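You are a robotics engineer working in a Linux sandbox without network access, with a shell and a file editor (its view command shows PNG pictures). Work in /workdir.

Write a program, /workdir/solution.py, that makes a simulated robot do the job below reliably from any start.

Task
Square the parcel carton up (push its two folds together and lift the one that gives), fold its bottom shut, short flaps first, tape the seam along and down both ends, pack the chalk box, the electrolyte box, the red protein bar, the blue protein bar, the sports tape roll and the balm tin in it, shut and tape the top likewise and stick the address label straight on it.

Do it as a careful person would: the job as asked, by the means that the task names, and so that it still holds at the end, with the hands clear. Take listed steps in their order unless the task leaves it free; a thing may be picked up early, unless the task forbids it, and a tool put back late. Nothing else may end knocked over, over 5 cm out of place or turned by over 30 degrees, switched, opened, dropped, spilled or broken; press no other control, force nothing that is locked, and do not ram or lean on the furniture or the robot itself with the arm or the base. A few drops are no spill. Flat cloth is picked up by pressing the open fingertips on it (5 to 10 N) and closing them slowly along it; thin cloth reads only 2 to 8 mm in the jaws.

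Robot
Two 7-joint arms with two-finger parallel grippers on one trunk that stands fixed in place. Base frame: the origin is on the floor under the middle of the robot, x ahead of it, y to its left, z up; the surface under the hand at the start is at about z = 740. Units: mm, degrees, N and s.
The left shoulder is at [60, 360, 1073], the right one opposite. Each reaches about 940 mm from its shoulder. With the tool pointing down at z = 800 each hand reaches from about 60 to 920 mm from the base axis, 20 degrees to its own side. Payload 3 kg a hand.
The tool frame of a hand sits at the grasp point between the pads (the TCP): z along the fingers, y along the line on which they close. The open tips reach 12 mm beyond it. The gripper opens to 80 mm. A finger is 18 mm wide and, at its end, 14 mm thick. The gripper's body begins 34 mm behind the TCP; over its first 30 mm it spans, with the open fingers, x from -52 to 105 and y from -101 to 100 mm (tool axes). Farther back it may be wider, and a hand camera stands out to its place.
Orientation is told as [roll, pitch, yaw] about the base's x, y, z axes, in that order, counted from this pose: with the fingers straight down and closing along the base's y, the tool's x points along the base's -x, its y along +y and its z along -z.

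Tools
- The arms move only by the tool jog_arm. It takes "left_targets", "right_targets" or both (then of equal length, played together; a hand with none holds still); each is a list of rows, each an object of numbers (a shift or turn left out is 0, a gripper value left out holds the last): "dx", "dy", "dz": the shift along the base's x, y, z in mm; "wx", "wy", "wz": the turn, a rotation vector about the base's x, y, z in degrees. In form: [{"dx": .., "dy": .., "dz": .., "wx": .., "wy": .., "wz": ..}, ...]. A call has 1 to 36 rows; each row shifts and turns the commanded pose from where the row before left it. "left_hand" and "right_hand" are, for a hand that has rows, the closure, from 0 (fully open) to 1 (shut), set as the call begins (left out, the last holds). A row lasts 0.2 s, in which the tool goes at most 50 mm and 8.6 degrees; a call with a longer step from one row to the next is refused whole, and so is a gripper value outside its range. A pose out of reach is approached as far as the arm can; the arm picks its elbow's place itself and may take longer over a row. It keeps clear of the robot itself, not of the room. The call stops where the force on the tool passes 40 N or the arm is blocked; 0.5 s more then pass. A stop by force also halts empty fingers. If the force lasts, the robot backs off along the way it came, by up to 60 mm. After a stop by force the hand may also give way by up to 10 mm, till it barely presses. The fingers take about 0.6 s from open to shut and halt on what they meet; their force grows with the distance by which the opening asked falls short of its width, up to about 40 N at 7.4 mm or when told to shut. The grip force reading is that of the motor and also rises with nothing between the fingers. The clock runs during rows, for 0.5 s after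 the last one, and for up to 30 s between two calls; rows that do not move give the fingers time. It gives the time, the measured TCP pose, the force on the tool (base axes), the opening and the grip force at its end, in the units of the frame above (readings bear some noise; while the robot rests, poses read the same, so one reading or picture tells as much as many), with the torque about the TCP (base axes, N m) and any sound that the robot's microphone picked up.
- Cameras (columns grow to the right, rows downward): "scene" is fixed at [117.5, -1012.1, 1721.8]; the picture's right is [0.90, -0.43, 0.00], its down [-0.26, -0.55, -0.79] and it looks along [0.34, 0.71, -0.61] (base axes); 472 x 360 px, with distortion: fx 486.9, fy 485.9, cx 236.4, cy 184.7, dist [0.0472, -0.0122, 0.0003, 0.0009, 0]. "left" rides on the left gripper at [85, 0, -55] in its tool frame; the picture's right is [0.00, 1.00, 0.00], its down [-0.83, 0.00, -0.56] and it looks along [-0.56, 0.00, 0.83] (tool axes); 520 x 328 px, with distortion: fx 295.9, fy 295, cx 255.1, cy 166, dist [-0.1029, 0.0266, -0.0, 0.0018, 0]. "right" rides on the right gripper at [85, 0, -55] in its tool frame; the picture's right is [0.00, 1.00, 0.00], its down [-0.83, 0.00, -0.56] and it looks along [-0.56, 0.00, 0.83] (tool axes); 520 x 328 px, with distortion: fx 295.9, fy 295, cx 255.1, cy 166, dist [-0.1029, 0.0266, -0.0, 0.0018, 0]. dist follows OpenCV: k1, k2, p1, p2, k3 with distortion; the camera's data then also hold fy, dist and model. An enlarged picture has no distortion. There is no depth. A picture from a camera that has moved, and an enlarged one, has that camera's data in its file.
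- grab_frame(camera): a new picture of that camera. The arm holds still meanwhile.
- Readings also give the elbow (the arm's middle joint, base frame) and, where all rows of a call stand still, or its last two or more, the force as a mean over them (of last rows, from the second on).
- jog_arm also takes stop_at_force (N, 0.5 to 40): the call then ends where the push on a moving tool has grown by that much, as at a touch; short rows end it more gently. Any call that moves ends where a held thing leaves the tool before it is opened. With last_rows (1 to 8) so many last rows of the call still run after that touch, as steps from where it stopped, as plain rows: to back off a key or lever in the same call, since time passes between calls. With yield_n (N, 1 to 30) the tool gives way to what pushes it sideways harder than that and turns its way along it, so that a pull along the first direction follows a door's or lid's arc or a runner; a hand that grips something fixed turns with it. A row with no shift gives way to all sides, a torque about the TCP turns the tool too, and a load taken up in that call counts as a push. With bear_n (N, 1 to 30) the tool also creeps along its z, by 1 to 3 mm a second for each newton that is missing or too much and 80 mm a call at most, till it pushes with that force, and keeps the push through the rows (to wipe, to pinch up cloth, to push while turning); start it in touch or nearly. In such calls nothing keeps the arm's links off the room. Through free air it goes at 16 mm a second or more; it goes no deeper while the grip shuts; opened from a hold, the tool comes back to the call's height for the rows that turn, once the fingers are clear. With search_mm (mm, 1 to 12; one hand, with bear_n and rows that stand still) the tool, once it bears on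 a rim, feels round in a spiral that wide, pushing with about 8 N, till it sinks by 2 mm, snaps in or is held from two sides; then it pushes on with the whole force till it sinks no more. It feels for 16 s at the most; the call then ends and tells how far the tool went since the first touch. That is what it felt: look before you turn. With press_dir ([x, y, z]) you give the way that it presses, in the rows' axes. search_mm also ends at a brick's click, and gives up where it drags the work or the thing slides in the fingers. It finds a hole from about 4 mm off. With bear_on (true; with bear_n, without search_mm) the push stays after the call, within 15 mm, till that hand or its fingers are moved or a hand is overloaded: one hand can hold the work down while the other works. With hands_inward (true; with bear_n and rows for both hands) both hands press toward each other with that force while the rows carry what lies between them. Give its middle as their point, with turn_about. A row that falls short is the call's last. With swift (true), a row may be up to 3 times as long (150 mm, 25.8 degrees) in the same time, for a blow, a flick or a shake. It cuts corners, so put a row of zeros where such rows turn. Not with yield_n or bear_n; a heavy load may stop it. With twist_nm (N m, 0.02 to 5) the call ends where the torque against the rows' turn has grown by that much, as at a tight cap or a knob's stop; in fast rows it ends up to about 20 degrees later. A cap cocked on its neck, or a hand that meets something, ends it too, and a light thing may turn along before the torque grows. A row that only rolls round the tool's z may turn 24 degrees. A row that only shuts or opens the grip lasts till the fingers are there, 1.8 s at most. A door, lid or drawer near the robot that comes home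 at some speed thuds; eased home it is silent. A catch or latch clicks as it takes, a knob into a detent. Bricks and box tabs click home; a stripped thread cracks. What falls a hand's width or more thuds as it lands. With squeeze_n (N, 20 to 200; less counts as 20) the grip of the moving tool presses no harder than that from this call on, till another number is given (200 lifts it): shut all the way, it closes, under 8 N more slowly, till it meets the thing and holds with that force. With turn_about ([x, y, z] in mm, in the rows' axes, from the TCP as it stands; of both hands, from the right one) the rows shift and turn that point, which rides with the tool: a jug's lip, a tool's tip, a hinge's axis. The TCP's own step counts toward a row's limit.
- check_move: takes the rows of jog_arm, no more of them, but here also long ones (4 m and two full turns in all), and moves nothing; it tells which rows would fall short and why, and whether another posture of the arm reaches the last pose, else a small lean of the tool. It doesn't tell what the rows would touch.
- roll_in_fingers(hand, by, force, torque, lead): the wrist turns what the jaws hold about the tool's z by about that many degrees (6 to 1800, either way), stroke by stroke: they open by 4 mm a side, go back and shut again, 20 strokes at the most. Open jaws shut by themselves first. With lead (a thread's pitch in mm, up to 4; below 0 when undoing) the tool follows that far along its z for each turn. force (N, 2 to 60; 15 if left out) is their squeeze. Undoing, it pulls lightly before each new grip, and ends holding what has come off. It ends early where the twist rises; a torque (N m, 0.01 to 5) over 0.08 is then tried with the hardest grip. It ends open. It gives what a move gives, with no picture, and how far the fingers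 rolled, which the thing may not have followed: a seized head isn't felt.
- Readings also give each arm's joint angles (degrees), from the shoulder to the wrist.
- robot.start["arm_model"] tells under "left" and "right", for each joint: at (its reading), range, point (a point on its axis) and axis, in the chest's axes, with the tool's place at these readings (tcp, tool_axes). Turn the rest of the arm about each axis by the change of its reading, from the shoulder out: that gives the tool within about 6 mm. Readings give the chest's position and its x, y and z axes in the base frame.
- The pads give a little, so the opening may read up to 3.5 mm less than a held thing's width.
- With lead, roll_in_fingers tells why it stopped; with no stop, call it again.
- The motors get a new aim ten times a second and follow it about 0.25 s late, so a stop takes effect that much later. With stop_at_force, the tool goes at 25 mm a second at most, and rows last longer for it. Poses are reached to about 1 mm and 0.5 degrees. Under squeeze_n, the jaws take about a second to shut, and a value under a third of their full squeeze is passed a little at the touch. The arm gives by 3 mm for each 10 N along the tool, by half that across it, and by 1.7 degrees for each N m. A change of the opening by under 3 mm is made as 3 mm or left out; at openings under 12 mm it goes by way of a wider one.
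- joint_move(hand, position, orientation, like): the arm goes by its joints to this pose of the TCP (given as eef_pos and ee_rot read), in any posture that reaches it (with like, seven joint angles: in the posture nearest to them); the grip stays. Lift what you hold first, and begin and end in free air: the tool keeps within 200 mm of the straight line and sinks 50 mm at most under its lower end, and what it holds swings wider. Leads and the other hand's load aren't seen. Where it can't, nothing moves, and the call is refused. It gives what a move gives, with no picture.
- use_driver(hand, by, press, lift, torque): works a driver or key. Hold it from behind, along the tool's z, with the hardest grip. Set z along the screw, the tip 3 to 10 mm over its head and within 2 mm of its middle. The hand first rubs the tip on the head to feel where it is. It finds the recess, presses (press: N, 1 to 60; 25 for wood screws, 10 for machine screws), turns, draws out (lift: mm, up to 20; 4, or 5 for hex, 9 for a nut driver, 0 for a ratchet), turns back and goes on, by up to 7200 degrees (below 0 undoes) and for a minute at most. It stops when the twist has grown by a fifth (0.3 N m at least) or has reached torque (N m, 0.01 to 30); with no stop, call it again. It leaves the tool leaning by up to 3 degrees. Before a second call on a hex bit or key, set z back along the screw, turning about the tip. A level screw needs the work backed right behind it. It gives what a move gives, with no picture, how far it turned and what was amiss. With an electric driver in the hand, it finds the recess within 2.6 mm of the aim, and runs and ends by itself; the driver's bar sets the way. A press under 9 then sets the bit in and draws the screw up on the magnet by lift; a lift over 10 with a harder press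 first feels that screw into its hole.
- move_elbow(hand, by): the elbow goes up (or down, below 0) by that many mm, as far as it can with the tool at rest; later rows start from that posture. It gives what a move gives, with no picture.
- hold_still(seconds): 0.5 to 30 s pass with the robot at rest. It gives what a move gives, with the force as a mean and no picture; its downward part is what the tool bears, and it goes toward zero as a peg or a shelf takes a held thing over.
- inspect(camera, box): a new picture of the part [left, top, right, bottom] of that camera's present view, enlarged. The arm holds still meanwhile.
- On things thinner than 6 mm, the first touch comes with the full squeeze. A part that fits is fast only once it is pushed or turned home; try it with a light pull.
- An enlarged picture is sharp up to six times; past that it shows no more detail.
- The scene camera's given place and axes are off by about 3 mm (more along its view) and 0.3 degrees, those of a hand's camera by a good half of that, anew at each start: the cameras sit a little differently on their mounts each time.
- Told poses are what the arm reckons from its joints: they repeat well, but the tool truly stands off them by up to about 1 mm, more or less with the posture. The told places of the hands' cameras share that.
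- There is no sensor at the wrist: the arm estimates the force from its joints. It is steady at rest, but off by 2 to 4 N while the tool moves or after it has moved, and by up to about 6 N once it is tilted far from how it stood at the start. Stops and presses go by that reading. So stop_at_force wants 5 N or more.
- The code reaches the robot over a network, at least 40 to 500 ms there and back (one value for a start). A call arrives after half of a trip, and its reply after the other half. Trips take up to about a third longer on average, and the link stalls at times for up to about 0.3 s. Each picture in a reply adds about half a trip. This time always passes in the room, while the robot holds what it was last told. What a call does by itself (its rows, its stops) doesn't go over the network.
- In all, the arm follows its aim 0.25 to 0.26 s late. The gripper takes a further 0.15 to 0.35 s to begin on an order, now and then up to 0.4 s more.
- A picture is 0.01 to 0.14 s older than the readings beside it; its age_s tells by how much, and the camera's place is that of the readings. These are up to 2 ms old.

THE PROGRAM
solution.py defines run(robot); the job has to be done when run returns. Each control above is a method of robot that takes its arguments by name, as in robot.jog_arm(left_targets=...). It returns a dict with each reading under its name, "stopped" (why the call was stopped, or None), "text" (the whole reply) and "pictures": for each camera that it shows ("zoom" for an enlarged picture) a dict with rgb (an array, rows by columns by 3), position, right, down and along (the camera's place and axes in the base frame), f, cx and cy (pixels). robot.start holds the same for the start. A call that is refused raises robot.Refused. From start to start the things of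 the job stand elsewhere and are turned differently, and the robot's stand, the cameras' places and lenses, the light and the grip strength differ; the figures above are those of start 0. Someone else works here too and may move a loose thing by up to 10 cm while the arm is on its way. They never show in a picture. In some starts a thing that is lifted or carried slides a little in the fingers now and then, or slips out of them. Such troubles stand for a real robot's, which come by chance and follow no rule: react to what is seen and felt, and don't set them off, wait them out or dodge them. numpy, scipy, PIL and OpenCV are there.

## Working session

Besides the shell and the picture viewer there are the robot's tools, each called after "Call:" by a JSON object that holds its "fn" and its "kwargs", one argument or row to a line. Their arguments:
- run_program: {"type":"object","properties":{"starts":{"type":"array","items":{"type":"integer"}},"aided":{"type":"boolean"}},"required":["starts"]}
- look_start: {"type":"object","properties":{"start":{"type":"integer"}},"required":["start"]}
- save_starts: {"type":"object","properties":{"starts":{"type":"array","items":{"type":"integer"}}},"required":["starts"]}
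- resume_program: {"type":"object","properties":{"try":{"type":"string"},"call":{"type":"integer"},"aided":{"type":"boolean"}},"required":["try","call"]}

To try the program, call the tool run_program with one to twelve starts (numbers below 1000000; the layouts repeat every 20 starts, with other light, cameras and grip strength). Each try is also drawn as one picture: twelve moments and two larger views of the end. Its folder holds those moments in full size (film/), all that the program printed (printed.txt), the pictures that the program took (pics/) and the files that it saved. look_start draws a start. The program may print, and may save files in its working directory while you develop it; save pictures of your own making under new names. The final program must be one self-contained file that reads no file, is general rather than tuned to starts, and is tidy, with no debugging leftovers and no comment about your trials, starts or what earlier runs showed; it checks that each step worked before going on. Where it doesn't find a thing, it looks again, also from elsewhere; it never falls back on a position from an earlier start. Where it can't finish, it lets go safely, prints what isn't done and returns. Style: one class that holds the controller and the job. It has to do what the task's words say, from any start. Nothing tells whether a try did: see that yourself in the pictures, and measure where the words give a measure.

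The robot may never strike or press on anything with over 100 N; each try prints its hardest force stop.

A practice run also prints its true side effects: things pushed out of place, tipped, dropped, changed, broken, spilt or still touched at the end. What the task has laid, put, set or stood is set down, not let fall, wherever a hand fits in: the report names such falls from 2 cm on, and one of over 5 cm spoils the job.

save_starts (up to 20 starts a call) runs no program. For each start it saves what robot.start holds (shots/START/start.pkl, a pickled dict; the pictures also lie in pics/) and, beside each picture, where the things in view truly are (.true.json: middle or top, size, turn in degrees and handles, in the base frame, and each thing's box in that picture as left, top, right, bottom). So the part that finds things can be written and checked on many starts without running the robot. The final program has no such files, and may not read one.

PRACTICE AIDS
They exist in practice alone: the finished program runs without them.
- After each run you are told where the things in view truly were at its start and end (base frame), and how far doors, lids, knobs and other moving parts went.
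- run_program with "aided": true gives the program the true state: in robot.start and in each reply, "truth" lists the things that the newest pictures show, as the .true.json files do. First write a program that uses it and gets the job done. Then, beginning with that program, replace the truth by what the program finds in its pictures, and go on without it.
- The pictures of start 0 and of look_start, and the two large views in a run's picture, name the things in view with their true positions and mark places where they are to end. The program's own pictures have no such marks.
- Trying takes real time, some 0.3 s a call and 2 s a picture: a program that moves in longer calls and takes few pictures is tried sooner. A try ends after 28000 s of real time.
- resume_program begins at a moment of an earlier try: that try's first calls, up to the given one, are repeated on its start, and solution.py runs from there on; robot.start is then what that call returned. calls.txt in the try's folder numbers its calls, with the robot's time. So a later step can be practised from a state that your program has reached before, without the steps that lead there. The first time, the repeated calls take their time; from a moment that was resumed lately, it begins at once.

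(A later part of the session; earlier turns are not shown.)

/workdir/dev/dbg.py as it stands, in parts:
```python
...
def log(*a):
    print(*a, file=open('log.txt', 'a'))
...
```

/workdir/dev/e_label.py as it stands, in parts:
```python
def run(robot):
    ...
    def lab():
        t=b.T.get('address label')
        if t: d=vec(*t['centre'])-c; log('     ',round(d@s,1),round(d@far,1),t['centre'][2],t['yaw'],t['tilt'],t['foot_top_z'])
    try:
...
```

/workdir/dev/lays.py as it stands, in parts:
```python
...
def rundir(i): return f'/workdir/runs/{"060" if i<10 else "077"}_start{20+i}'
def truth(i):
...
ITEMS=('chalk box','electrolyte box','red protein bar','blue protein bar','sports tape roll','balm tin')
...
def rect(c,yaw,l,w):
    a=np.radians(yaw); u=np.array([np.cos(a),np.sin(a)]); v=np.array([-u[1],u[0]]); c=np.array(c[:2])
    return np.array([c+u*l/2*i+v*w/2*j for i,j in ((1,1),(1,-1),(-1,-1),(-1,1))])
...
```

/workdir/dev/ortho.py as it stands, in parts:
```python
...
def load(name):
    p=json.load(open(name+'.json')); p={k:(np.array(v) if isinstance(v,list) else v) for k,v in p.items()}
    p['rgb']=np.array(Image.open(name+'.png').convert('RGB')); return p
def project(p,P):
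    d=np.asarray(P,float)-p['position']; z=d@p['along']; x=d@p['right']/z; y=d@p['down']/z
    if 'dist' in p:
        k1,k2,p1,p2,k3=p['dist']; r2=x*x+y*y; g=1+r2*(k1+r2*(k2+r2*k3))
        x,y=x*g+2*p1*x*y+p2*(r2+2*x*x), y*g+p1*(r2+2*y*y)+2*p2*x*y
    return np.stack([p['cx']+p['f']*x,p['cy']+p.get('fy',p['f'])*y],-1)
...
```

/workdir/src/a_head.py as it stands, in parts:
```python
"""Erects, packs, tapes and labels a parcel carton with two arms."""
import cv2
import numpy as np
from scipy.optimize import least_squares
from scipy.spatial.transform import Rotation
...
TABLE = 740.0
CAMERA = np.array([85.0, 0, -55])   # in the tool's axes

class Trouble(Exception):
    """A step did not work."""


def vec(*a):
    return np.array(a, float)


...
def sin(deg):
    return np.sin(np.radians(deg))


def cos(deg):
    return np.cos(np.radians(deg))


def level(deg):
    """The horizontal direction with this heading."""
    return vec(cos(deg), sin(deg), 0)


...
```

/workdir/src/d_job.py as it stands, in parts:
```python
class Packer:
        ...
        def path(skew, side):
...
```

View /tmp/m.png

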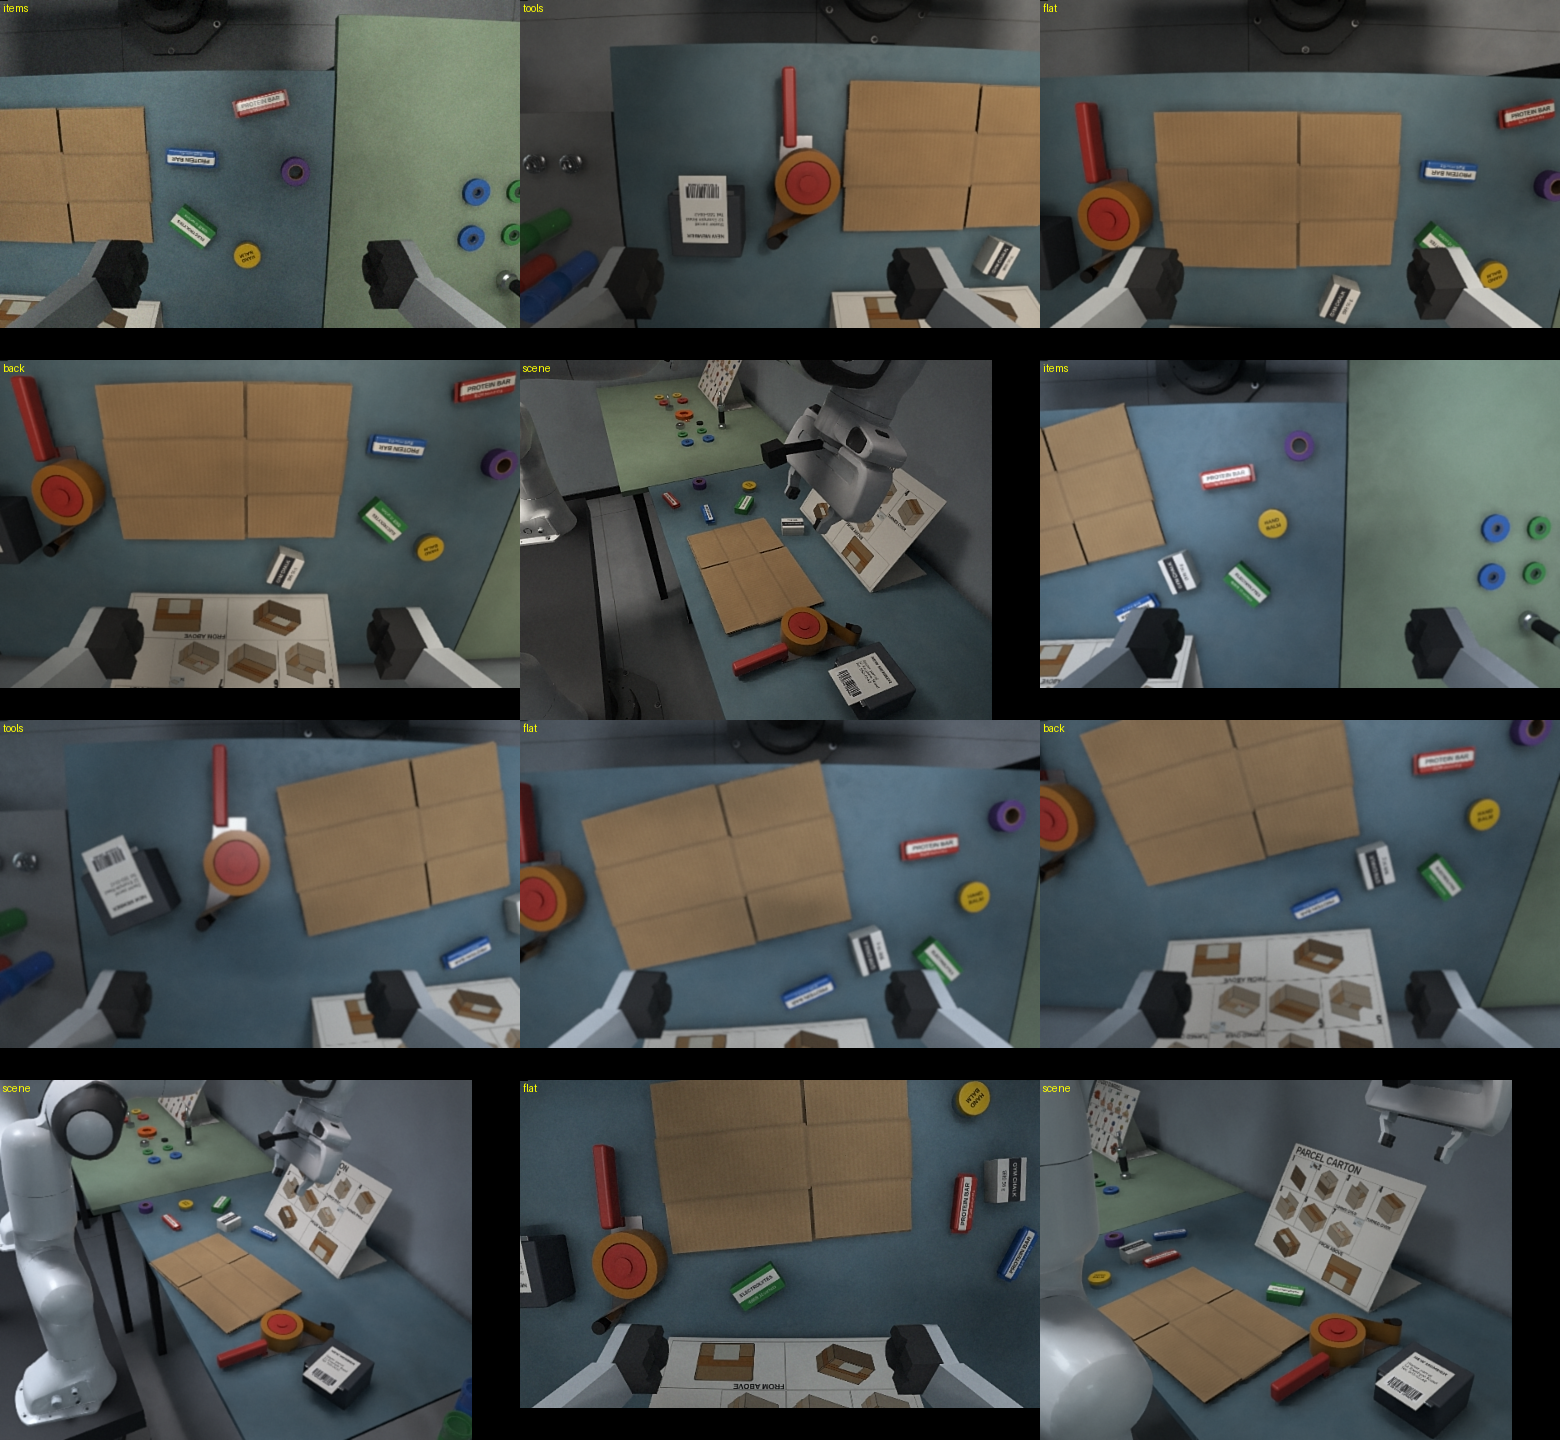

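```bash
cd /workdir && rm /tmp/m.png; python3 - <<'EOF'
import sys; sys.path.insert(0,'dev')
import json,glob
from lays import rundir
for i in range(20):
    T={}
    for f in glob.glob(f'/workdir/shots/{i}/pics/*.true.json'):
        j=json.load(open(f)); j=j if isinstance(j,list) else j.get('things',j)
        for t in j: T[t['name']]=t
    T.update(json.load(open(rundir(i)+'/truth.json')))
    print(i,[n for n in ('red tape gun','label feeder','address label','leaflet','parcel carton') if n not in T], T.get('leaflet',{}).get('centre'))
EOF
```

```text
0 ['leaflet'] None
1 ['label feeder'] [919.0, -65.0, 873.0]
2 ['leaflet'] None
3 [] [878.0, -144.0, 873.0]
4 [] [857.0, -25.0, 873.0]
5 ['leaflet'] None
6 [] [807.0, -25.0, 873.0]
7 ['leaflet'] None
8 ['red tape gun', 'label feeder', 'leaflet'] None
9 [] [807.0, 25.0, 873.0]
10 ['leaflet'] None
11 ['label feeder', 'leaflet'] None
12 ['red tape gun', 'label feeder', 'leaflet'] None
13 [] [807.0, -25.0, 873.0]
14 [] [914.0, 96.0, 873.0]
15 ['leaflet'] None
16 [] [857.0, -25.0, 873.0]
17 [] [866.0, 47.0, 873.0]
18 ['label feeder', 'leaflet'] None
19 [] [839.0, -98.0, 873.0]
```

```bash
cd /workdir && cat > dev/cstat.py <<'EOF'
import sys; sys.path.insert(0,'dev')
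import numpy as np, cv2
from lays import *
from ortho import load, project
import matplotlib; matplotlib.use('Agg'); import matplotlib.pyplot as plt
fig,ax=plt.subplots(1,2,figsize=(15,7.5))
rows=[]
for i in range(20):
    T=truth(i)
    for nm in ('items','flat','tools'):
        p=load(rundir(i)+'/'+nm); L=np.log(cv2.GaussianBlur(p['rgb'].astype(np.float32),(0,0),0.8)+4)
        ch=np.stack([L[...,0]-L[...,1],L[...,2]-L[...,1]],-1)
        def mask(P):
            m=np.zeros(ch.shape[:2],np.uint8); cv2.fillConvexPoly(m,cv2.convexHull(project(p,P).round().astype(np.int32)),1); m[235:]=0; return m>0
        blue=(ch[...,0]<-0.1)&(ch[...,1]>-0.05)
        tab=np.median(ch[blue],0); tl=np.median(L[...,1][blue])
        if nm!='tools': rows.append([i,*tab,np.exp(tl)])
        rng=np.random.default_rng(0)
        def plot(m,col,n=60):
            if m.sum()<20: return
            k=rng.choice(m.sum(),n); v=ch[m][k]-tab; l=L[...,1][m][k]-tl
            ax[0].scatter(v[:,0],v[:,1],s=2,c=col); ax[1].scatter(v[:,0],l,s=2,c=col)
        plot(blue,'c',100)
        c=T['parcel carton']; y=np.radians(c['yaw']); e=np.array([np.cos(y),np.sin(y)]); f=np.array(c['centre'][:2])+85*e
        plot(mask(np.c_[rect(f,c['yaw'],390,250),[748]*4]),'saddlebrown')
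        for n,col in zip(ITEMS,('k','g','r','b','m','gold')):
            t=T[n]; k=0.65 if t['size'][0]==52 else 0.92
            plot(mask(np.c_[rect(t['centre'],t['yaw'],t['size'][0]*k,t['size'][1]*k),[t['foot_top_z'][1]]*4]),col)
        if 'gun' in T and nm=='tools':
            g=T['gun']; a=np.radians(g['yaw']); u=np.array([np.cos(a),np.sin(a)]); v=np.array([-u[1],u[0]]); gc=np.array(g['centre'][:2])
            plot(mask(np.c_[rect(gc-90*u-17.5*v,g['yaw'],110,14),[786]*4]),'hotpink')
            plot(mask(np.c_[rect(gc+35*u+(8.5+46)*v,g['yaw'],20,8),[793]*4]),'orange')
for a in ax: a.grid()
plt.tight_layout(); plt.savefig('/tmp/m.png',dpi=90)
print(np.round(np.array(rows).reshape(20,8),2)[:,[0,1,2,3,5,6,7]])
EOF
python3 dev/cstat.py
```

```text
Traceback (most recent call last):
  File "/workdir/dev/cstat.py", line 5, in <module>
    import matplotlib; matplotlib.use('Agg'); import matplotlib.pyplot as plt
    ^^^^^^^^^^^^^^^^^
ModuleNotFoundError: No module named 'matplotlib'
```

```bash
cd /workdir && python3 - <<'EOF'
s=open('dev/cstat.py').read()
s=s.replace("import matplotlib; matplotlib.use('Agg'); import matplotlib.pyplot as plt\nfig,ax=plt.subplots(1,2,figsize=(15,7.5))\n","""from PIL import ImageColor
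class Ax:
    def __init__(s):
        s.im=np.full((640,640,3),255,np.uint8)
        for g in np.arange(-2,2.1,0.5):
            x,y=s.p(g,g); cv2.line(s.im,(x,0),(x,640),(200,200,200)); cv2.line(s.im,(0,y),(640,y),(200,200,200)); cv2.putText(s.im,str(g),(x,632),0,0.4,(0,0,0)); cv2.putText(s.im,str(g),(0,y),0,0.4,(0,0,0))
    def p(s,x,y): return int(240+x*200),int(260-y*200)
    def scatter(im,x,y,s,c):
        col=ImageColor.getrgb(dict(k='black',g='green',r='red',b='blue',m='purple',c='darkcyan').get(c,c))[::-1]
        for a,b in zip(x,y): cv2.circle(im.im,im.p(a,b),0,col)
ax=[Ax(),Ax()]
""")
s=s.replace("for a in ax: a.grid()\nplt.tight_layout(); plt.savefig('/tmp/m.png',dpi=90)","cv2.imwrite('/tmp/m.png',np.hstack([a.im for a in ax]))")
open('dev/cstat.py','w').write(s)
EOF
python3 dev/cstat.py
```

```text
[[ 0.0000e+00 -2.1000e-01  6.0000e-02  1.0878e+02 -2.5000e-01  7.0000e-02
   8.7270e+01]
 [ 1.0000e+00 -2.2000e-01  6.0000e-02  8.4980e+01 -2.1000e-01  8.0000e-02
   8.7200e+01]
 [ 2.0000e+00 -2.1000e-01  4.0000e-02  8.0560e+01 -2.2000e-01  1.1000e-01
   7.7830e+01]
 [ 3.0000e+00 -2.2000e-01  1.2000e-01  8.4170e+01 -1.8000e-01  8.0000e-02
   7.9390e+01]
 [ 4.0000e+00 -2.7000e-01  1.5000e-01  7.5700e+01 -2.3000e-01  1.1000e-01
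   7.0700e+01]
 [ 5.0000e+00 -2.3000e-01  8.0000e-02  7.2190e+01 -2.4000e-01  6.0000e-02
   1.0756e+02]
 [ 6.0000e+00 -2.8000e-01  9.0000e-02  8.5380e+01 -2.7000e-01  9.0000e-02
   7.4650e+01]
 [ 7.0000e+00 -1.8000e-01  5.0000e-02  8.5090e+01 -2.2000e-01  8.0000e-02
   8.8320e+01]
 [ 8.0000e+00 -1.8000e-01  7.0000e-02  8.3040e+01 -1.6000e-01  6.0000e-02
   9.7430e+01]
 [ 9.0000e+00 -2.2000e-01  9.0000e-02  9.6870e+01 -2.7000e-01  1.2000e-01
   9.2080e+01]
 [ 1.0000e+01 -2.1000e-01  4.0000e-02  8.8890e+01 -1.8000e-01  3.0000e-02
   8.5760e+01]
 [ 1.1000e+01 -2.3000e-01  1.3000e-01  9.8450e+01 -2.4000e-01  1.2000e-01
   9.0640e+01]
 [ 1.2000e+01 -2.4000e-01  1.1000e-01  1.1354e+02 -2.5000e-01  1.1000e-01
   1.0558e+02]
 [ 1.3000e+01 -2.2000e-01  1.1000e-01  7.3500e+01 -2.4000e-01  1.1000e-01
   7.1330e+01]
 [ 1.4000e+01 -2.4000e-01  6.0000e-02  8.6550e+01 -2.4000e-01  6.0000e-02
   9.1410e+01]
 [ 1.5000e+01 -2.0000e-01  1.1000e-01  8.4550e+01 -2.1000e-01  1.1000e-01
   8.6380e+01]
 [ 1.6000e+01 -1.8000e-01  8.0000e-02  7.3600e+01 -2.3000e-01  1.2000e-01
   9.9370e+01]
 [ 1.7000e+01 -2.2000e-01  3.0000e-02  1.0184e+02 -2.1000e-01  5.0000e-02
   1.1112e+02]
 [ 1.8000e+01 -2.1000e-01  6.0000e-02  8.1630e+01 -2.1000e-01  5.0000e-02
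   9.2080e+01]
 [ 1.9000e+01 -2.7000e-01  1.6000e-01  8.4100e+01 -2.5000e-01  1.5000e-01
   8.8650e+01]]
```

View /tmp/m.png

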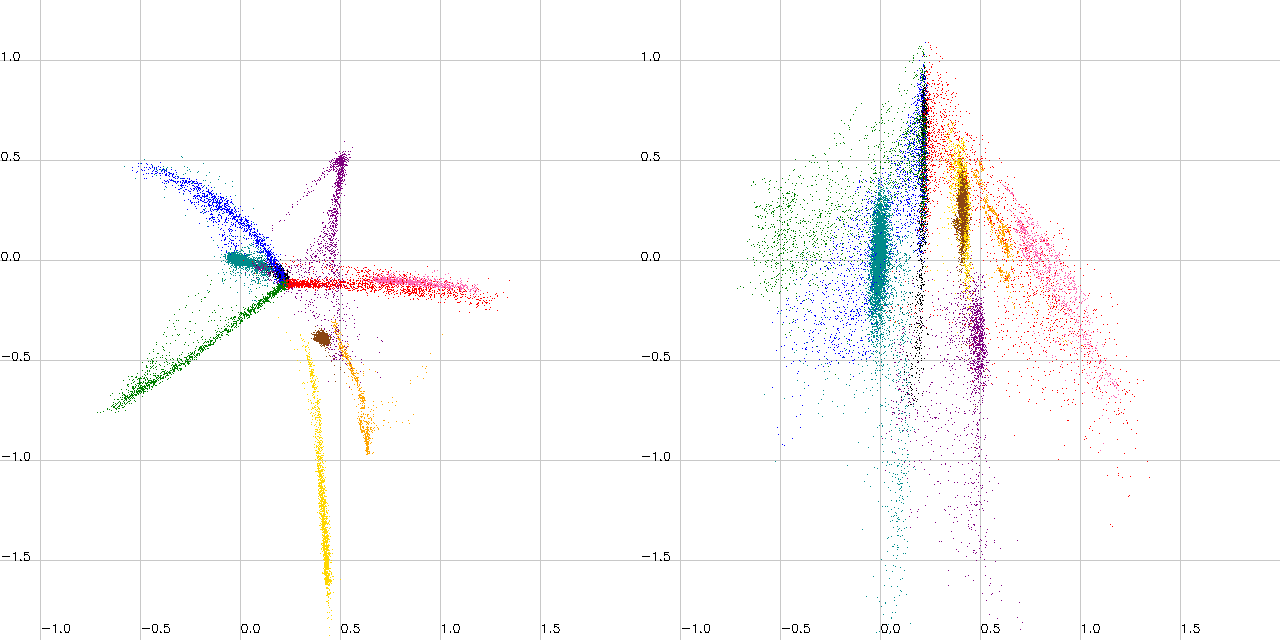

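```bash
cd /workdir && cat > src/c_see.py <<'EOF'

# ---- seeing ----

TINTS = {   # log(red / green), log(blue / green) after the white balance
    "table": [(-0.22, 0.115), (-0.29, 0.14)],
    "grey": [(0, 0)],
    "card": [(0.19, -0.275), (0.25, -0.4)],
    "red": [(0.3, 0), (0.6, 0), (1, -0.05)],
    "green": [(-0.25, -0.2), (-0.5, -0.35), (-0.8, -0.6)],
    "blue": [(-0.25, 0.3), (-0.45, 0.48), (-0.75, 0.58)],
    "purple": [(0.2, 0.3), (0.28, 0.6)],
    "yellow": [(0.12, -0.6), (0.17, -0.9), (0.2, -1.4)],
    "orange": [(0.35, -0.6), (0.42, -0.85)],
    "white": [], "black": []}
COLOURS = list(TINTS)


def tints(rgb):
    logs = np.log(cv2.GaussianBlur(rgb.astype(np.float32), (0, 0), 0.9) + 4)
    return logs[..., ::2] - logs[..., 1:2], logs[..., 1]


def balance(picture):
    """A camera's colour cast and the table's brightness, from a picture that shows much of the table."""
    tint, light = tints(picture["rgb"])
    table = (tint[..., 0] < -0.1) & (tint[..., 1] > -0.05)
    return np.median(tint[table], axis=0) - TINTS["table"][0], np.median(light[table])


def sort_colours(picture, cast, brightness):
    """A view: the picture, freed of distortion, with each pixel sorted under one of the colours."""
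    K = np.array([[picture["f"], 0, picture["cx"]], [0, picture["fy"], picture["cy"]], [0, 0, 1]])
    tint, light = tints(cv2.undistort(picture["rgb"], K, np.array(picture["dist"])))
    kinds, samples = zip(*[(k, t) for k, name in enumerate(COLOURS) for t in TINTS[name]])
    colour = np.array(kinds)[((tint[:, :, None] - cast - samples) ** 2).sum(3).argmin(2)]
    grey = colour == COLOURS.index("grey")
    colour[grey & (light > brightness + 0.3)] = COLOURS.index("white")
    colour[(grey & (light < brightness - 0.6)) | (light < brightness - 1.3)] = COLOURS.index("black")
    return View(colour, light - brightness, np.array(picture["position"]),
                K @ [picture["right"], picture["down"], picture["along"]])


def project(view, points):
    p = (points - view.eye) @ view.lens.T
    return p[..., :2] / np.maximum(p[..., 2:], 5)


def ground(view, pixels, z):
    """Where the rays of these pixels meet the level z."""
    rays = np.c_[pixels, np.ones(len(pixels))] @ np.linalg.inv(view.lens).T
    return view.eye + rays * (z - view.eye[2]) / np.minimum(rays[:, 2:], -0.05)


def shows(view, *colours):
    return np.isin(view.colour, [COLOURS.index(c) for c in colours])


def blobs(view, colours, z, least, most):
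    """The places, at level z, of the patches in these colours whose area in square mm lies in a range."""
    mask = cv2.morphologyEx(shows(view, *colours).astype(np.uint8), cv2.MORPH_OPEN, np.ones((2, 2)))
    count, _, stats, middles = cv2.connectedComponentsWithStats(mask)
    places = ground(view, middles[1:], z)
    sides = [ground(view, middles[1:] + d, z) - places for d in np.eye(2)]
    areas = stats[1:, 4] * np.cross(*sides)[:, 2].__abs__()
    return [places[k] for k in np.argsort(-areas) if least < areas[k] < most]


def block(length, width, low, high, at=(0, 0)):
    return np.array([[at[0] + i * length / 2, at[1] + j * width / 2, z]
                     for z in (low, high) for i in (-1, 1) for j in (-1, 1)])


def disc(diameter, low, high, at=(0, 0)):
    return np.array([level(a) * diameter / 2 + (*at, z) for z in (low, high) for a in range(0, 360, 20)])


def silhouette(view, parts, pose, rim=0):
    """The window of a view that a shape at (x, y, yaw) fills, and how far it covers each pixel there."""
    c, s = cos(pose[2]), sin(pose[2])
    outlines = [project(view, part @ [[c, s, 0], [-s, c, 0], [0, 0, 1]] + (*pose[:2], TABLE)) for part in parts]
    points, size = np.vstack(outlines), view.colour.shape[::-1]
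    low = np.clip(points.min(0) - 2 - rim, 0, np.subtract(size, 1)).astype(int)
    high = np.clip(points.max(0) + 3 + rim, low + 1, size).astype(int)
    cover = np.zeros((high - low)[::-1], np.uint8)
    for outline in outlines:
        cv2.fillConvexPoly(cover, cv2.convexHull(((outline - low) * 16).astype(np.int32)), 255, cv2.LINE_AA, 4)
    return np.s_[low[1]:high[1], low[0]:high[0]], cover


def fit(views, shape, weights, guess, spread):
    """Moves a shape from a guess to where it covers its own colours best; gives that pose and its quality, up to 1.

    A pose is (x, y, yaw, ...), and shape makes convex parts from what follows the yaw.
    """
    values = np.array([weights.get(c, 0) for c in COLOURS], np.float32)
    evidence = [cv2.GaussianBlur(values[view.colour], (0, 0), 1) for view in views]

    def cost(pose):
        parts = shape(*pose[3:])
        found = [silhouette(view, parts, pose) for view in views]
        return -sum((e[window] * cover).sum() for e, (window, cover) in zip(evidence, found))

    pose = np.array(guess, float)
    for scale in (1, -0.4, 0.15):
        simplex = pose + np.vstack([0 * pose, np.diag(spread) * scale])
        pose = minimize(cost, pose, method="Nelder-Mead",
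                        options=dict(initial_simplex=simplex, xatol=abs(scale), fatol=np.inf)).x
    right = wrong = 0
    for view, e in zip(views, evidence):
        window, cover = silhouette(view, shape(*pose[3:]), pose, 6)
        inside = cover > 127
        ring = cv2.dilate(cover, np.ones((11, 11))) > cover + 127.0
        right += e[window][inside].clip(0).sum()
        wrong += -e[window][inside].clip(None, 0).sum() + e[window][ring].clip(0).sum()
    return pose, right / (right + wrong + 30)
EOF
python3 - <<'EOF'
s=open('/workdir/src/a_head.py').read()
s=s.replace("import cv2\n","from collections import namedtuple\n\nimport cv2\n").replace("import least_squares","import minimize")
s=s.replace("\n\nclass Trouble","\nView = namedtuple(\"View\", \"colour light eye lens\")\n\n\nclass Trouble",1)
open('/workdir/src/a_head.py','w').write(s)
EOF
cat > dev/pv.py <<'EOF'
import sys,time,glob; sys.path.insert(0,'/workdir/dev')
for f in sorted(glob.glob('/workdir/src/[a-c]_*.py')): exec(open(f).read())
import lays
from lays import truth, rundir
from ortho import load
PAL=dict(table=(60,90,110),grey=(128,128,128),card=(190,140,90),red=(255,0,0),green=(0,200,0),blue=(0,0,255),purple=(170,0,220),yellow=(255,255,0),orange=(255,130,0),white=(255,255,255),black=(0,0,0))
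def paint(view,*fits):
    im=np.array([PAL[c] for c in COLOURS],np.uint8)[view.colour]
    for parts,pose in fits:
        w,c=silhouette(view,parts,pose); m=(c>127).astype(np.uint8); e=m-cv2.erode(m,np.ones((3,3))); im[w][e>0]=(0,255,255)
    return im[...,::-1].copy()
def survey(i):
    P={n:load(rundir(i)+'/'+n) for n in ('items','tools','flat')}
    bl,br=balance(P['items']),balance(P['flat'])
    V={n:sort_colours(p,*(bl if n=='items' else br)) for n,p in P.items()}
    if i>=10: V['back']=sort_colours(load(rundir(i)+'/back'),*br)
    return V
def grid(ims,cols,out='/tmp/m.png',scale=1):
    ims=list(ims)+[ims[0]*0]*(-len(ims)%cols)
    M=np.vstack([np.hstack(ims[k:k+cols]) for k in range(0,len(ims),cols)])
    cv2.imwrite(out,cv2.resize(M,None,fx=scale,fy=scale,interpolation=cv2.INTER_AREA))
EOF
python3 - <<'EOF'
exec(open('/workdir/dev/pv.py').read())
t=time.time()
ims=[]
for i in (0,10,12,19):
    V=survey(i); ims+=[paint(V[n]) for n in ('items','tools','flat')]
print(time.time()-t)
grid(ims,3,scale=0.9)
EOF
```

```text
1.566561222076416
```

View /tmp/m.png

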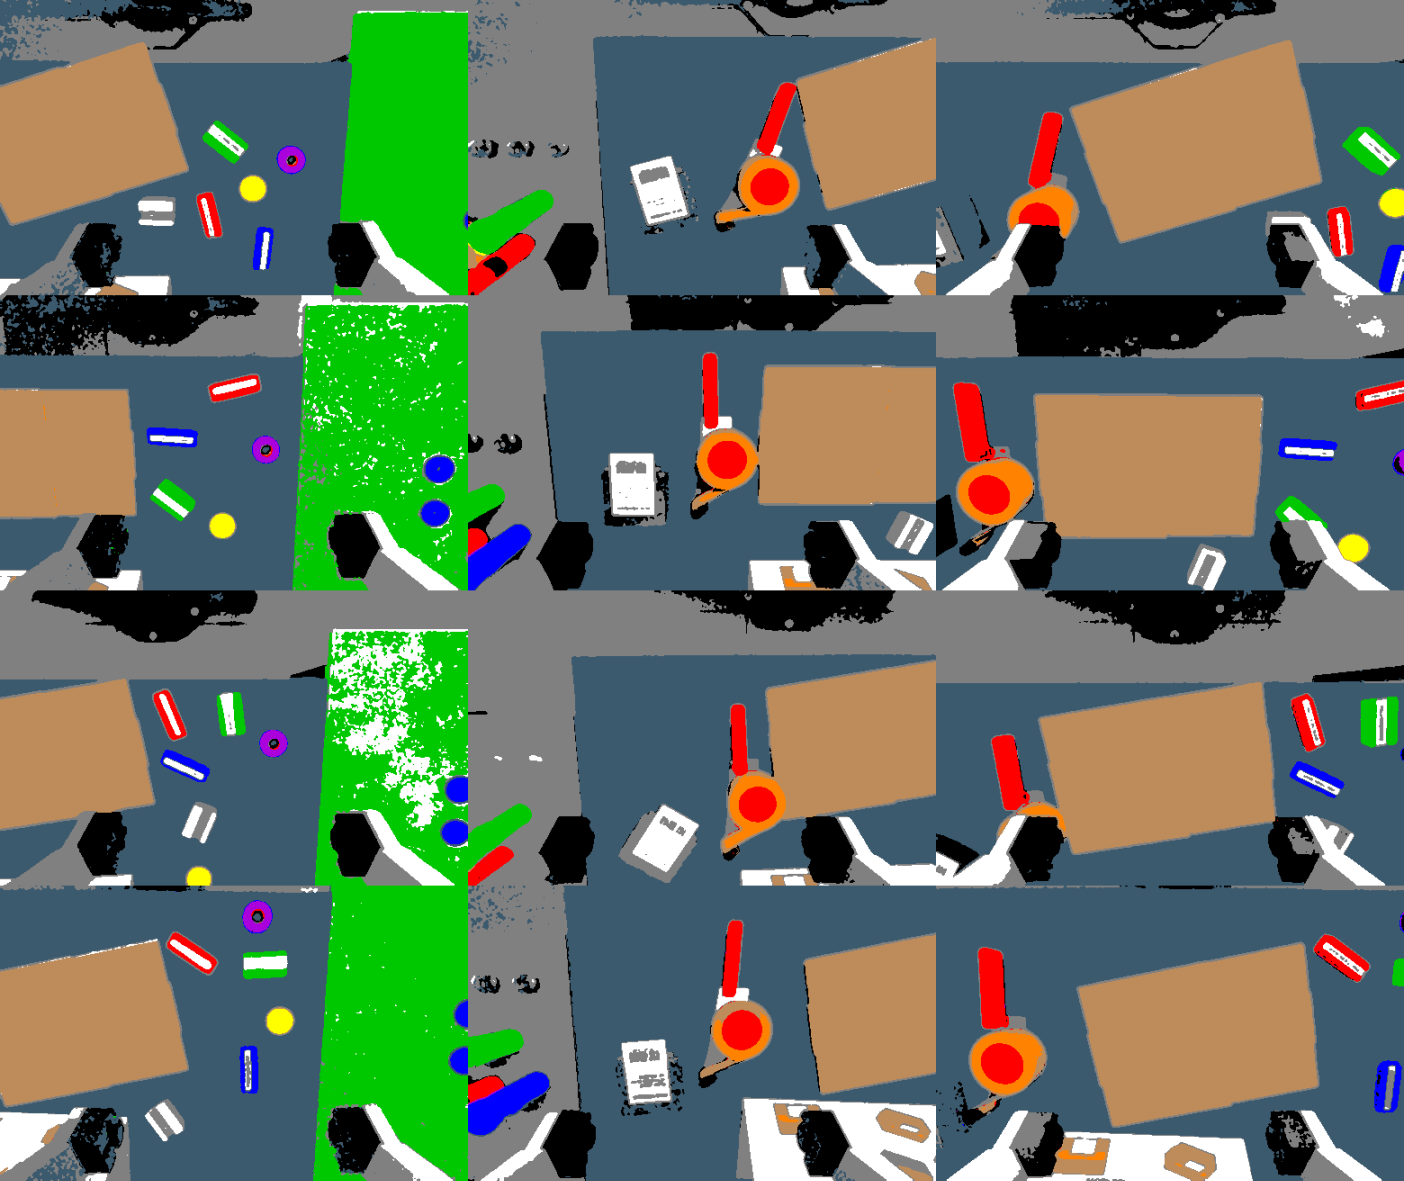

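```bash
cd /workdir && python3 - <<'EOF'
s=open('src/c_see.py').read()
s=s.replace('''"white": [], "black": []}''','''"white": [], "black": [], "hidden": []}''')
s=s.replace('''def sort_colours(picture, cast, brightness):
    """A view: the picture, freed of distortion, with each pixel sorted under one of the colours."""''','''def sort_colours(picture, cast, brightness, hand, opening):
    """A view: a hand's picture, freed of distortion, with each pixel sorted under one of the colours."""''')
s=s.replace('''    return View(colour, light - brightness, np.array(picture["position"]),
                K @ [picture["right"], picture["down"], picture["along"]])
''','''    view = View(colour.astype(np.uint8), light - brightness, np.array(picture["position"]),
                K @ [picture["right"], picture["down"], picture["along"]])
    for side in (1, -1):
        for part in FINGER:
            outline = project(view, hand[0] + ((part + Y * opening / 2) * (1, side, 1)) @ hand[1].T)
            cv2.fillConvexPoly(view.colour, cv2.convexHull(outline.astype(np.int32)), COLOURS.index("hidden"))
    return view
''')
s+='''

FINGER = [block(24, 20, -10, 14, (0, 7)), np.vstack([block(24, 18, -8, 0, (0, 9)), block(28, 26, -40, -30, (0, 17))])]
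CARD = dict(card=1, orange=0.3, table=-1, grey=-0.2, white=-0.2, black=-0.1)


def flat():
    return [block(410, 101, 0, 9), block(404, 271, 0, 9)]


def gun():
    return [disc(75, 53, 54, (35, 8.5)), block(130, 21, 12, 46, (-88, -17.5))]


def label():
    return [block(114, 76, 75, 75)]


def item(name):
    length, width, height = ITEMS[name][:3]
    return lambda: [block(length, width, 0, height) if length > width else disc(length, 0, height)]


def weights(colour, **others):
    """Evidence for a thing of one colour: all else speaks against it, unless it is given another weight."""
    return {**dict.fromkeys(COLOURS, -1), colour: 1, "hidden": 0, **others}
'''
open('src/c_see.py','w').write(s)
s=open('dev/pv.py').read()
s=s.replace("black=(0,0,0))","black=(0,0,0),hidden=(255,170,200))")
s=s.replace("def survey(i):","""def handpose(p):
    R=np.column_stack([p['right'],p['down'],p['along']])@np.array([[0,1,0],[-0.8290,0,-0.5592],[-0.5592,0,0.8290]]); return p['position']-R@CAMERA,R
def see(p,bal,o=80): return sort_colours(p,*bal,handpose(p),o)
def survey(i):""")
s=s.replace("sort_colours(p,*(bl if n=='items' else br))","see(p,bl if n=='items' else br)").replace("sort_colours(load(rundir(i)+'/back'),*br)","see(load(rundir(i)+'/back'),br)")
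open('dev/pv.py','w').write(s)
EOF
cat > dev/p1.py <<'EOF'
exec(open('/workdir/dev/pv.py').read())
import pickle
def best(views,shape,w,guesses,spread):
    return max((fit(views,shape,w,g,spread) for g in guesses),key=lambda r:r[1],default=(np.zeros(3),-1))
COL=dict(zip(ITEMS,('white','green','red','blue','purple','yellow')))
ims=[]; out={}
for i in range(20):
    T=truth(i); V=survey(i); t0=time.time(); s=f'{i:2d} '; o=out[i]={}
    c=T['parcel carton']; f=vec(*c['centre'][:2],0)+85*level(c['yaw'])
    p,q=best([V['flat']],flat,CARD,[(*b[:2],-90) for b in blobs(V['flat'],['card'],748,50000,150000)],(30,30,15)); o['flat']=p; pf=p
    s+='flat %5.1f %5.1f %5.1f q%.2f'%(*(p-(*f[:2],c['yaw'])),q)
    p,q=best([V['tools']],gun,weights('red',grey=-0.3,white=-0.3,black=-0.3),[(b[0]-35,b[1]-8,0) for b in blobs(V['tools'],['red'],793,3000,9000)],(15,15,10)); o['gun']=p; pg=p
    s+=' | gun %5.1f %5.1f %5.1f q%.2f'%(*(p-((*T['gun']['centre'][:2],T['gun']['yaw']) if 'gun' in T else 0)),q)
    p,q=best([V['tools']],label,weights('white',grey=-0.2),[(*b[:2],0) for b in blobs(V['tools'],['white'],815,4000,12000)],(10,10,20)); o['label']=p; t=T['address label']
    s+=' | lab %5.1f %5.1f %5.1f q%.2f'%(*(p-(*t['centre'][:2],t['yaw']+90)),q)
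    print(s,'%.1fs'%(time.time()-t0))
    if i in (0,8,12): ims+=[paint(V['flat'],(flat(),pf)),paint(V['tools'],(gun(),pg),(label(),p))]
grid(ims,2); pickle.dump(out,open('/workdir/dev/found.pkl','wb'))
EOF
python3 dev/p1.py
```

```text
 0 flat   1.2  -0.9   0.6 q1.00 | gun   1.7   0.4  -0.3 q0.95 | lab   1.0   0.7  -0.3 q0.96 0.1s
 1 flat   1.3   0.6   0.2 q1.00 | gun   2.3   2.2   0.4 q0.96 | lab   1.9   1.5   0.5 q0.98 0.1s
 2 flat  -0.7  -0.6   0.4 q1.00 | gun  -1.2   1.8   0.3 q0.95 | lab  -1.4   0.5  -0.1 q0.98 0.1s
 3 flat   0.1   2.4   0.1 q0.99 | gun   2.4   2.6   0.5 q0.96 | lab   1.6   1.2  -0.6 q0.95 0.1s
 4 flat  -2.7  -3.9  -0.0 q1.00 | gun  -1.5  -1.0   0.3 q0.98 | lab  -1.4  -2.4   0.3 q0.96 0.1s
 5 flat   2.3  -3.0   0.4 q1.00 | gun   4.1  -1.7   0.2 q0.94 | lab   2.8  -3.4  -0.1 q0.97 0.1s
 6 flat  -2.6  -2.5   0.1 q1.00 | gun  -2.0  -0.3   0.1 q0.98 | lab  -1.3  -1.2  -0.1 q0.97 0.1s
 7 flat   0.1  -3.1  -0.0 q1.00 | gun   1.8  -0.5  -0.0 q0.98 | lab   0.8  -1.1   0.3 q0.95 0.1s
 8 flat  -1.9  -4.9   0.2 q1.00 | gun 679.7 -315.4   0.3 q0.94 | lab  -1.0  -3.3   0.1 q0.97 0.1s
 9 flat  -1.8  -3.2  -0.0 q0.99 | gun  -1.6  -1.6  -0.3 q0.98 | lab  -1.7  -2.6   0.0 q0.96 0.1s
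10 flat  -0.6  -2.0   0.2 q1.00 | gun   0.1  -0.0   0.3 q0.94 | lab   0.8  -1.8  -0.0 q0.97 0.1s
11 flat   3.6  -0.0   0.4 q1.00 | gun   4.8   1.0   0.7 q0.98 | lab   4.3   1.3  -0.1 q0.97 0.1s
12 flat   1.0   0.3   0.8 q1.00 | gun 683.7 -296.2   4.2 q0.95 | lab   1.2   0.6   0.0 q0.97 0.1s
13 flat   0.9  -0.7   0.7 q1.00 | gun   1.2   1.0  -0.4 q0.97 | lab   0.0   0.7   0.4 q0.97 0.1s
14 flat   1.0   0.4   0.6 q1.00 | gun   1.5   2.8  -0.5 q0.95 | lab  -0.2   2.0  -0.0 q0.97 0.2s
15 flat   0.7  -3.7   0.2 q0.99 | gun   1.9  -1.6   0.7 q0.93 | lab   0.9  -2.5  -0.3 q0.96 0.1s
16 flat   3.3  -3.1   0.1 q1.00 | gun   2.5  -0.9   0.3 q0.98 | lab   2.6  -1.7  -0.2 q0.97 0.1s
17 flat  -0.6  -3.0  -0.3 q1.00 | gun   2.1  -0.9   0.4 q0.95 | lab   0.8  -2.9   0.2 q0.98 0.1s
18 flat   1.1   2.2  -0.1 q1.00 | gun   2.8   5.7   0.3 q0.96 | lab   2.7   3.5   0.5 q0.97 0.1s
19 flat   3.1  -3.4   0.5 q1.00 | gun   3.8  -0.8   0.2 q0.97 | lab   2.2  -2.0  -0.6 q0.95 0.1s
```

```bash
cd /workdir && python3 - <<'EOF'
exec(open('/workdir/dev/pv.py').read())
ims=[]
for i,n in ((11,'tools'),(18,'tools'),(8,'items'),(13,'items')):
    p=load(rundir(i)+'/'+n); K = np.array([[p["f"], 0, p["cx"]], [0, p["fy"], p["cy"]], [0, 0, 1]])
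    im=cv2.undistort(p['rgb'],K,p['dist']); v=see(p,balance(p)); h=handpose(p)
    im=(255*(im/255.)**0.6).astype(np.uint8)
    im=cv2.resize(im[220:],None,fx=3,fy=3,interpolation=cv2.INTER_CUBIC)
    for s in (1,-1):
        for x in (9,-9):
            for y in (40,54):
                for z in (12,-12):
                    q=project(v,h[0]+h[1]@vec(x,s*y,z)); cv2.circle(im,(int((q[0]+.5)*3),int((q[1]+.5-220)*3)),2,(255,0,0) if z>0 else (0,255,0),-1)
    ims.append(im[...,::-1]); print(p['f'],p['cx'],p['cy'])
grid(ims,1)
print({truth(i)['balm tin']['foot_top_z'][0] for i in range(20)})
EOF
```

```text
295.9 255.1 166.0
295.9 255.1 166.0
295.9 255.1 166.0
295.9 255.1 166.0
{740.0}
```

View /tmp/m.png

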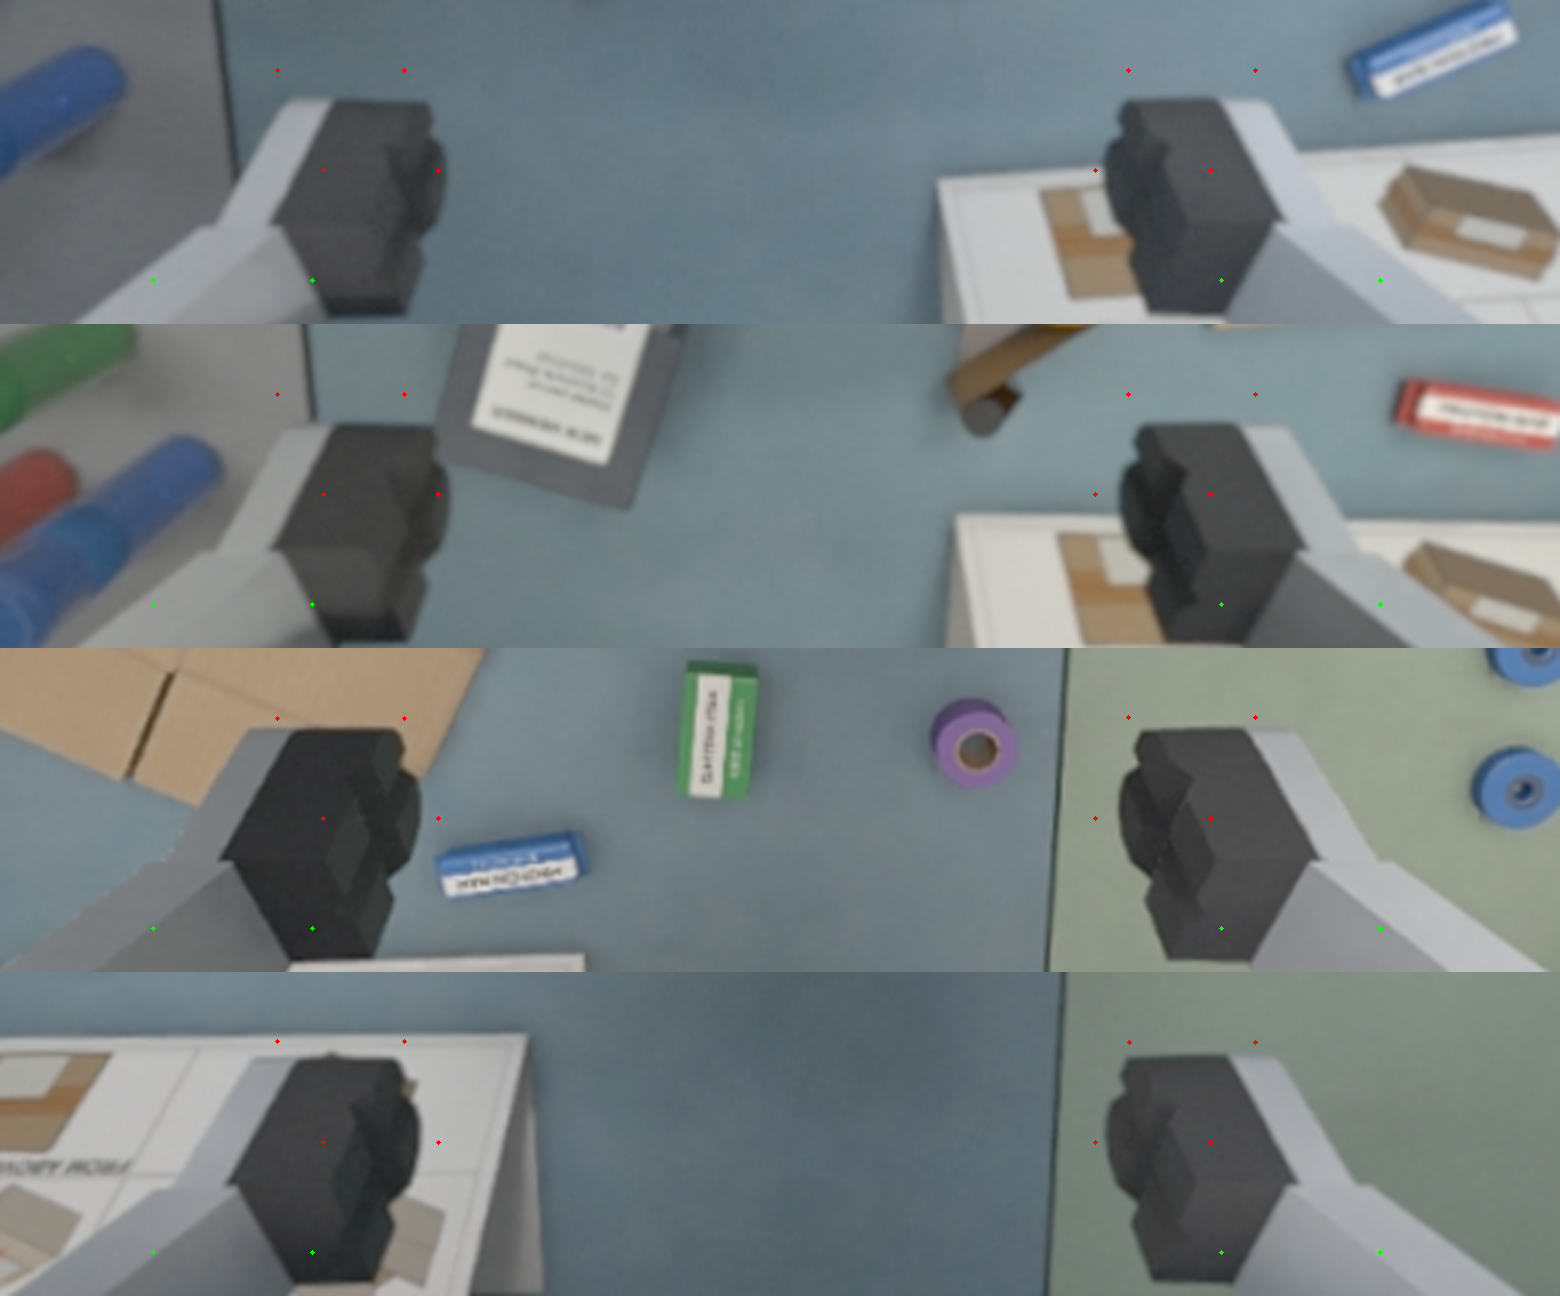

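```bash
cd /workdir && cat > dev/p2.py <<'EOF'
exec(open('/workdir/dev/pv.py').read())
import pickle
found=pickle.load(open('/workdir/dev/found.pkl','rb'))
def rise(profile):
    d=np.gradient(profile); k=np.argmax(d[3:-3])+3; w=d[k-3:k+4].clip(0)**2
    return k+w@np.arange(-3,4)/w.sum()
def feats(light):
    tops=[236+rise(-light[236:268,a:a+14].mean(1)) for a in (108,388)]
    r=int(np.mean(tops))+20
    l=125+rise(light[r:r+10,125:165].mean(0)); rr=350+rise(-light[r:r+10,350:390].mean(0))
    return np.array([*tops,l,rr])
F=[]
for i in range(20):
    V=survey(i)
    fs=np.array([feats(np.exp(V[n].light)) for n in V if n!='items'])
    m=feats(np.mean([np.exp(V[n].light) for n in V if n!='items'],0))
    print(i,m.round(1),np.ptp(fs,axis=0).round(1),feats(np.exp(V['items'].light)).round(1)); F.append(m)
F=np.array(F); print(F.mean(0),F.std(0)); np.save('/tmp/F.npy',F)
EOF
python3 dev/p2.py
```

```text
0 [247.5 247.5 144.2 364.6] [0.1 0.2 0.  0.1] [245.8 245.7 138.7 360.9]
1 [248.8 246.9 149.2 371.8] [0.3 1.  0.1 0.5] [251.4 251.4 136.7 366.3]
2 [243.3 243.1 143.4 368.8] [0.6 0.3 0.1 0.1] [244.9 245.3 145.6 367.3]
3 [247.2 246.5 143.1 368.9] [0.  0.1 0.1 0.1] [251.6 252.7 133.3 363.6]
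4 [248.9 248.  138.8 365.7] [0.1 0.7 0.1 0. ] [246.3 246.5 147.5 370.2]
5 [254.3 253.  136.1 363.8] [0.4 0.4 0.1 0. ] [249.5 248.7 148.4 369.9]
6 [244.1 243.9 140.5 363.8] [0.2 2.5 1.  0.2] [245.1 245.4 146.2 364.1]
7 [246.6 247.  140.4 361.4] [ 0.1  9.3 14.5  4. ] [251.5 251.6 147.8 369.5]
8 [243.9 244.4 138.6 359.3] [0.6 0.2 0.1 0.1] [246.1 246.2 139.8 372.5]
9 [247.8 247.1 136.6 365.5] [ 0.1  9.1 16.8  0.5] [252.8 251.8 141.  362. ]
10 [249.7 249.4 139.9 369.3] [0.2 0.2 0.1 0.1] [241.8 241.5 144.7 364.1]
11 [252.8 252.  148.2 367.2] [1.4 0.2 0.1 0.1] [249.9 250.  140.5 367.3]
12 [249.6 249.7 141.  367.7] [0.2 0.7 6.1 0. ] [244.7 246.  144.5 365.5]
13 [246.1 246.3 145.2 367.6] [0.1 4.9 0.1 0.3] [247.5 247.1 139.7 368.1]
14 [249.2 249.  148.5 373.3] [0.3 0.1 0.7 7.5] [245.6 246.5 143.  368.8]
15 [243.1 241.8 139.5 363.4] [0.4 0.4 0.8 0. ] [249.3 249.9 143.  369.5]
16 [251.  250.4 143.3 367.9] [0.1 0.6 0.1 0.2] [249.4 250.1 140.7 368.4]
17 [248.2 247.7 137.  361.2] [0.2 0.2 0.  0.1] [248.9 249.5 144.1 370.7]
18 [252.5 252.2 149.4 372.6] [0.2 0.3 0.2 0.2] [247.4 246.6 138.7 364.7]
19 [249.5 248.9 142.4 364.3] [0.3 0.2 0.2 0. ] [244.3 244.5 136.8 363.1]
[248.20129681 247.74119034 142.25843425 366.41772839] [3.0547579  2.91889945 4.08428832 3.72128963]
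```

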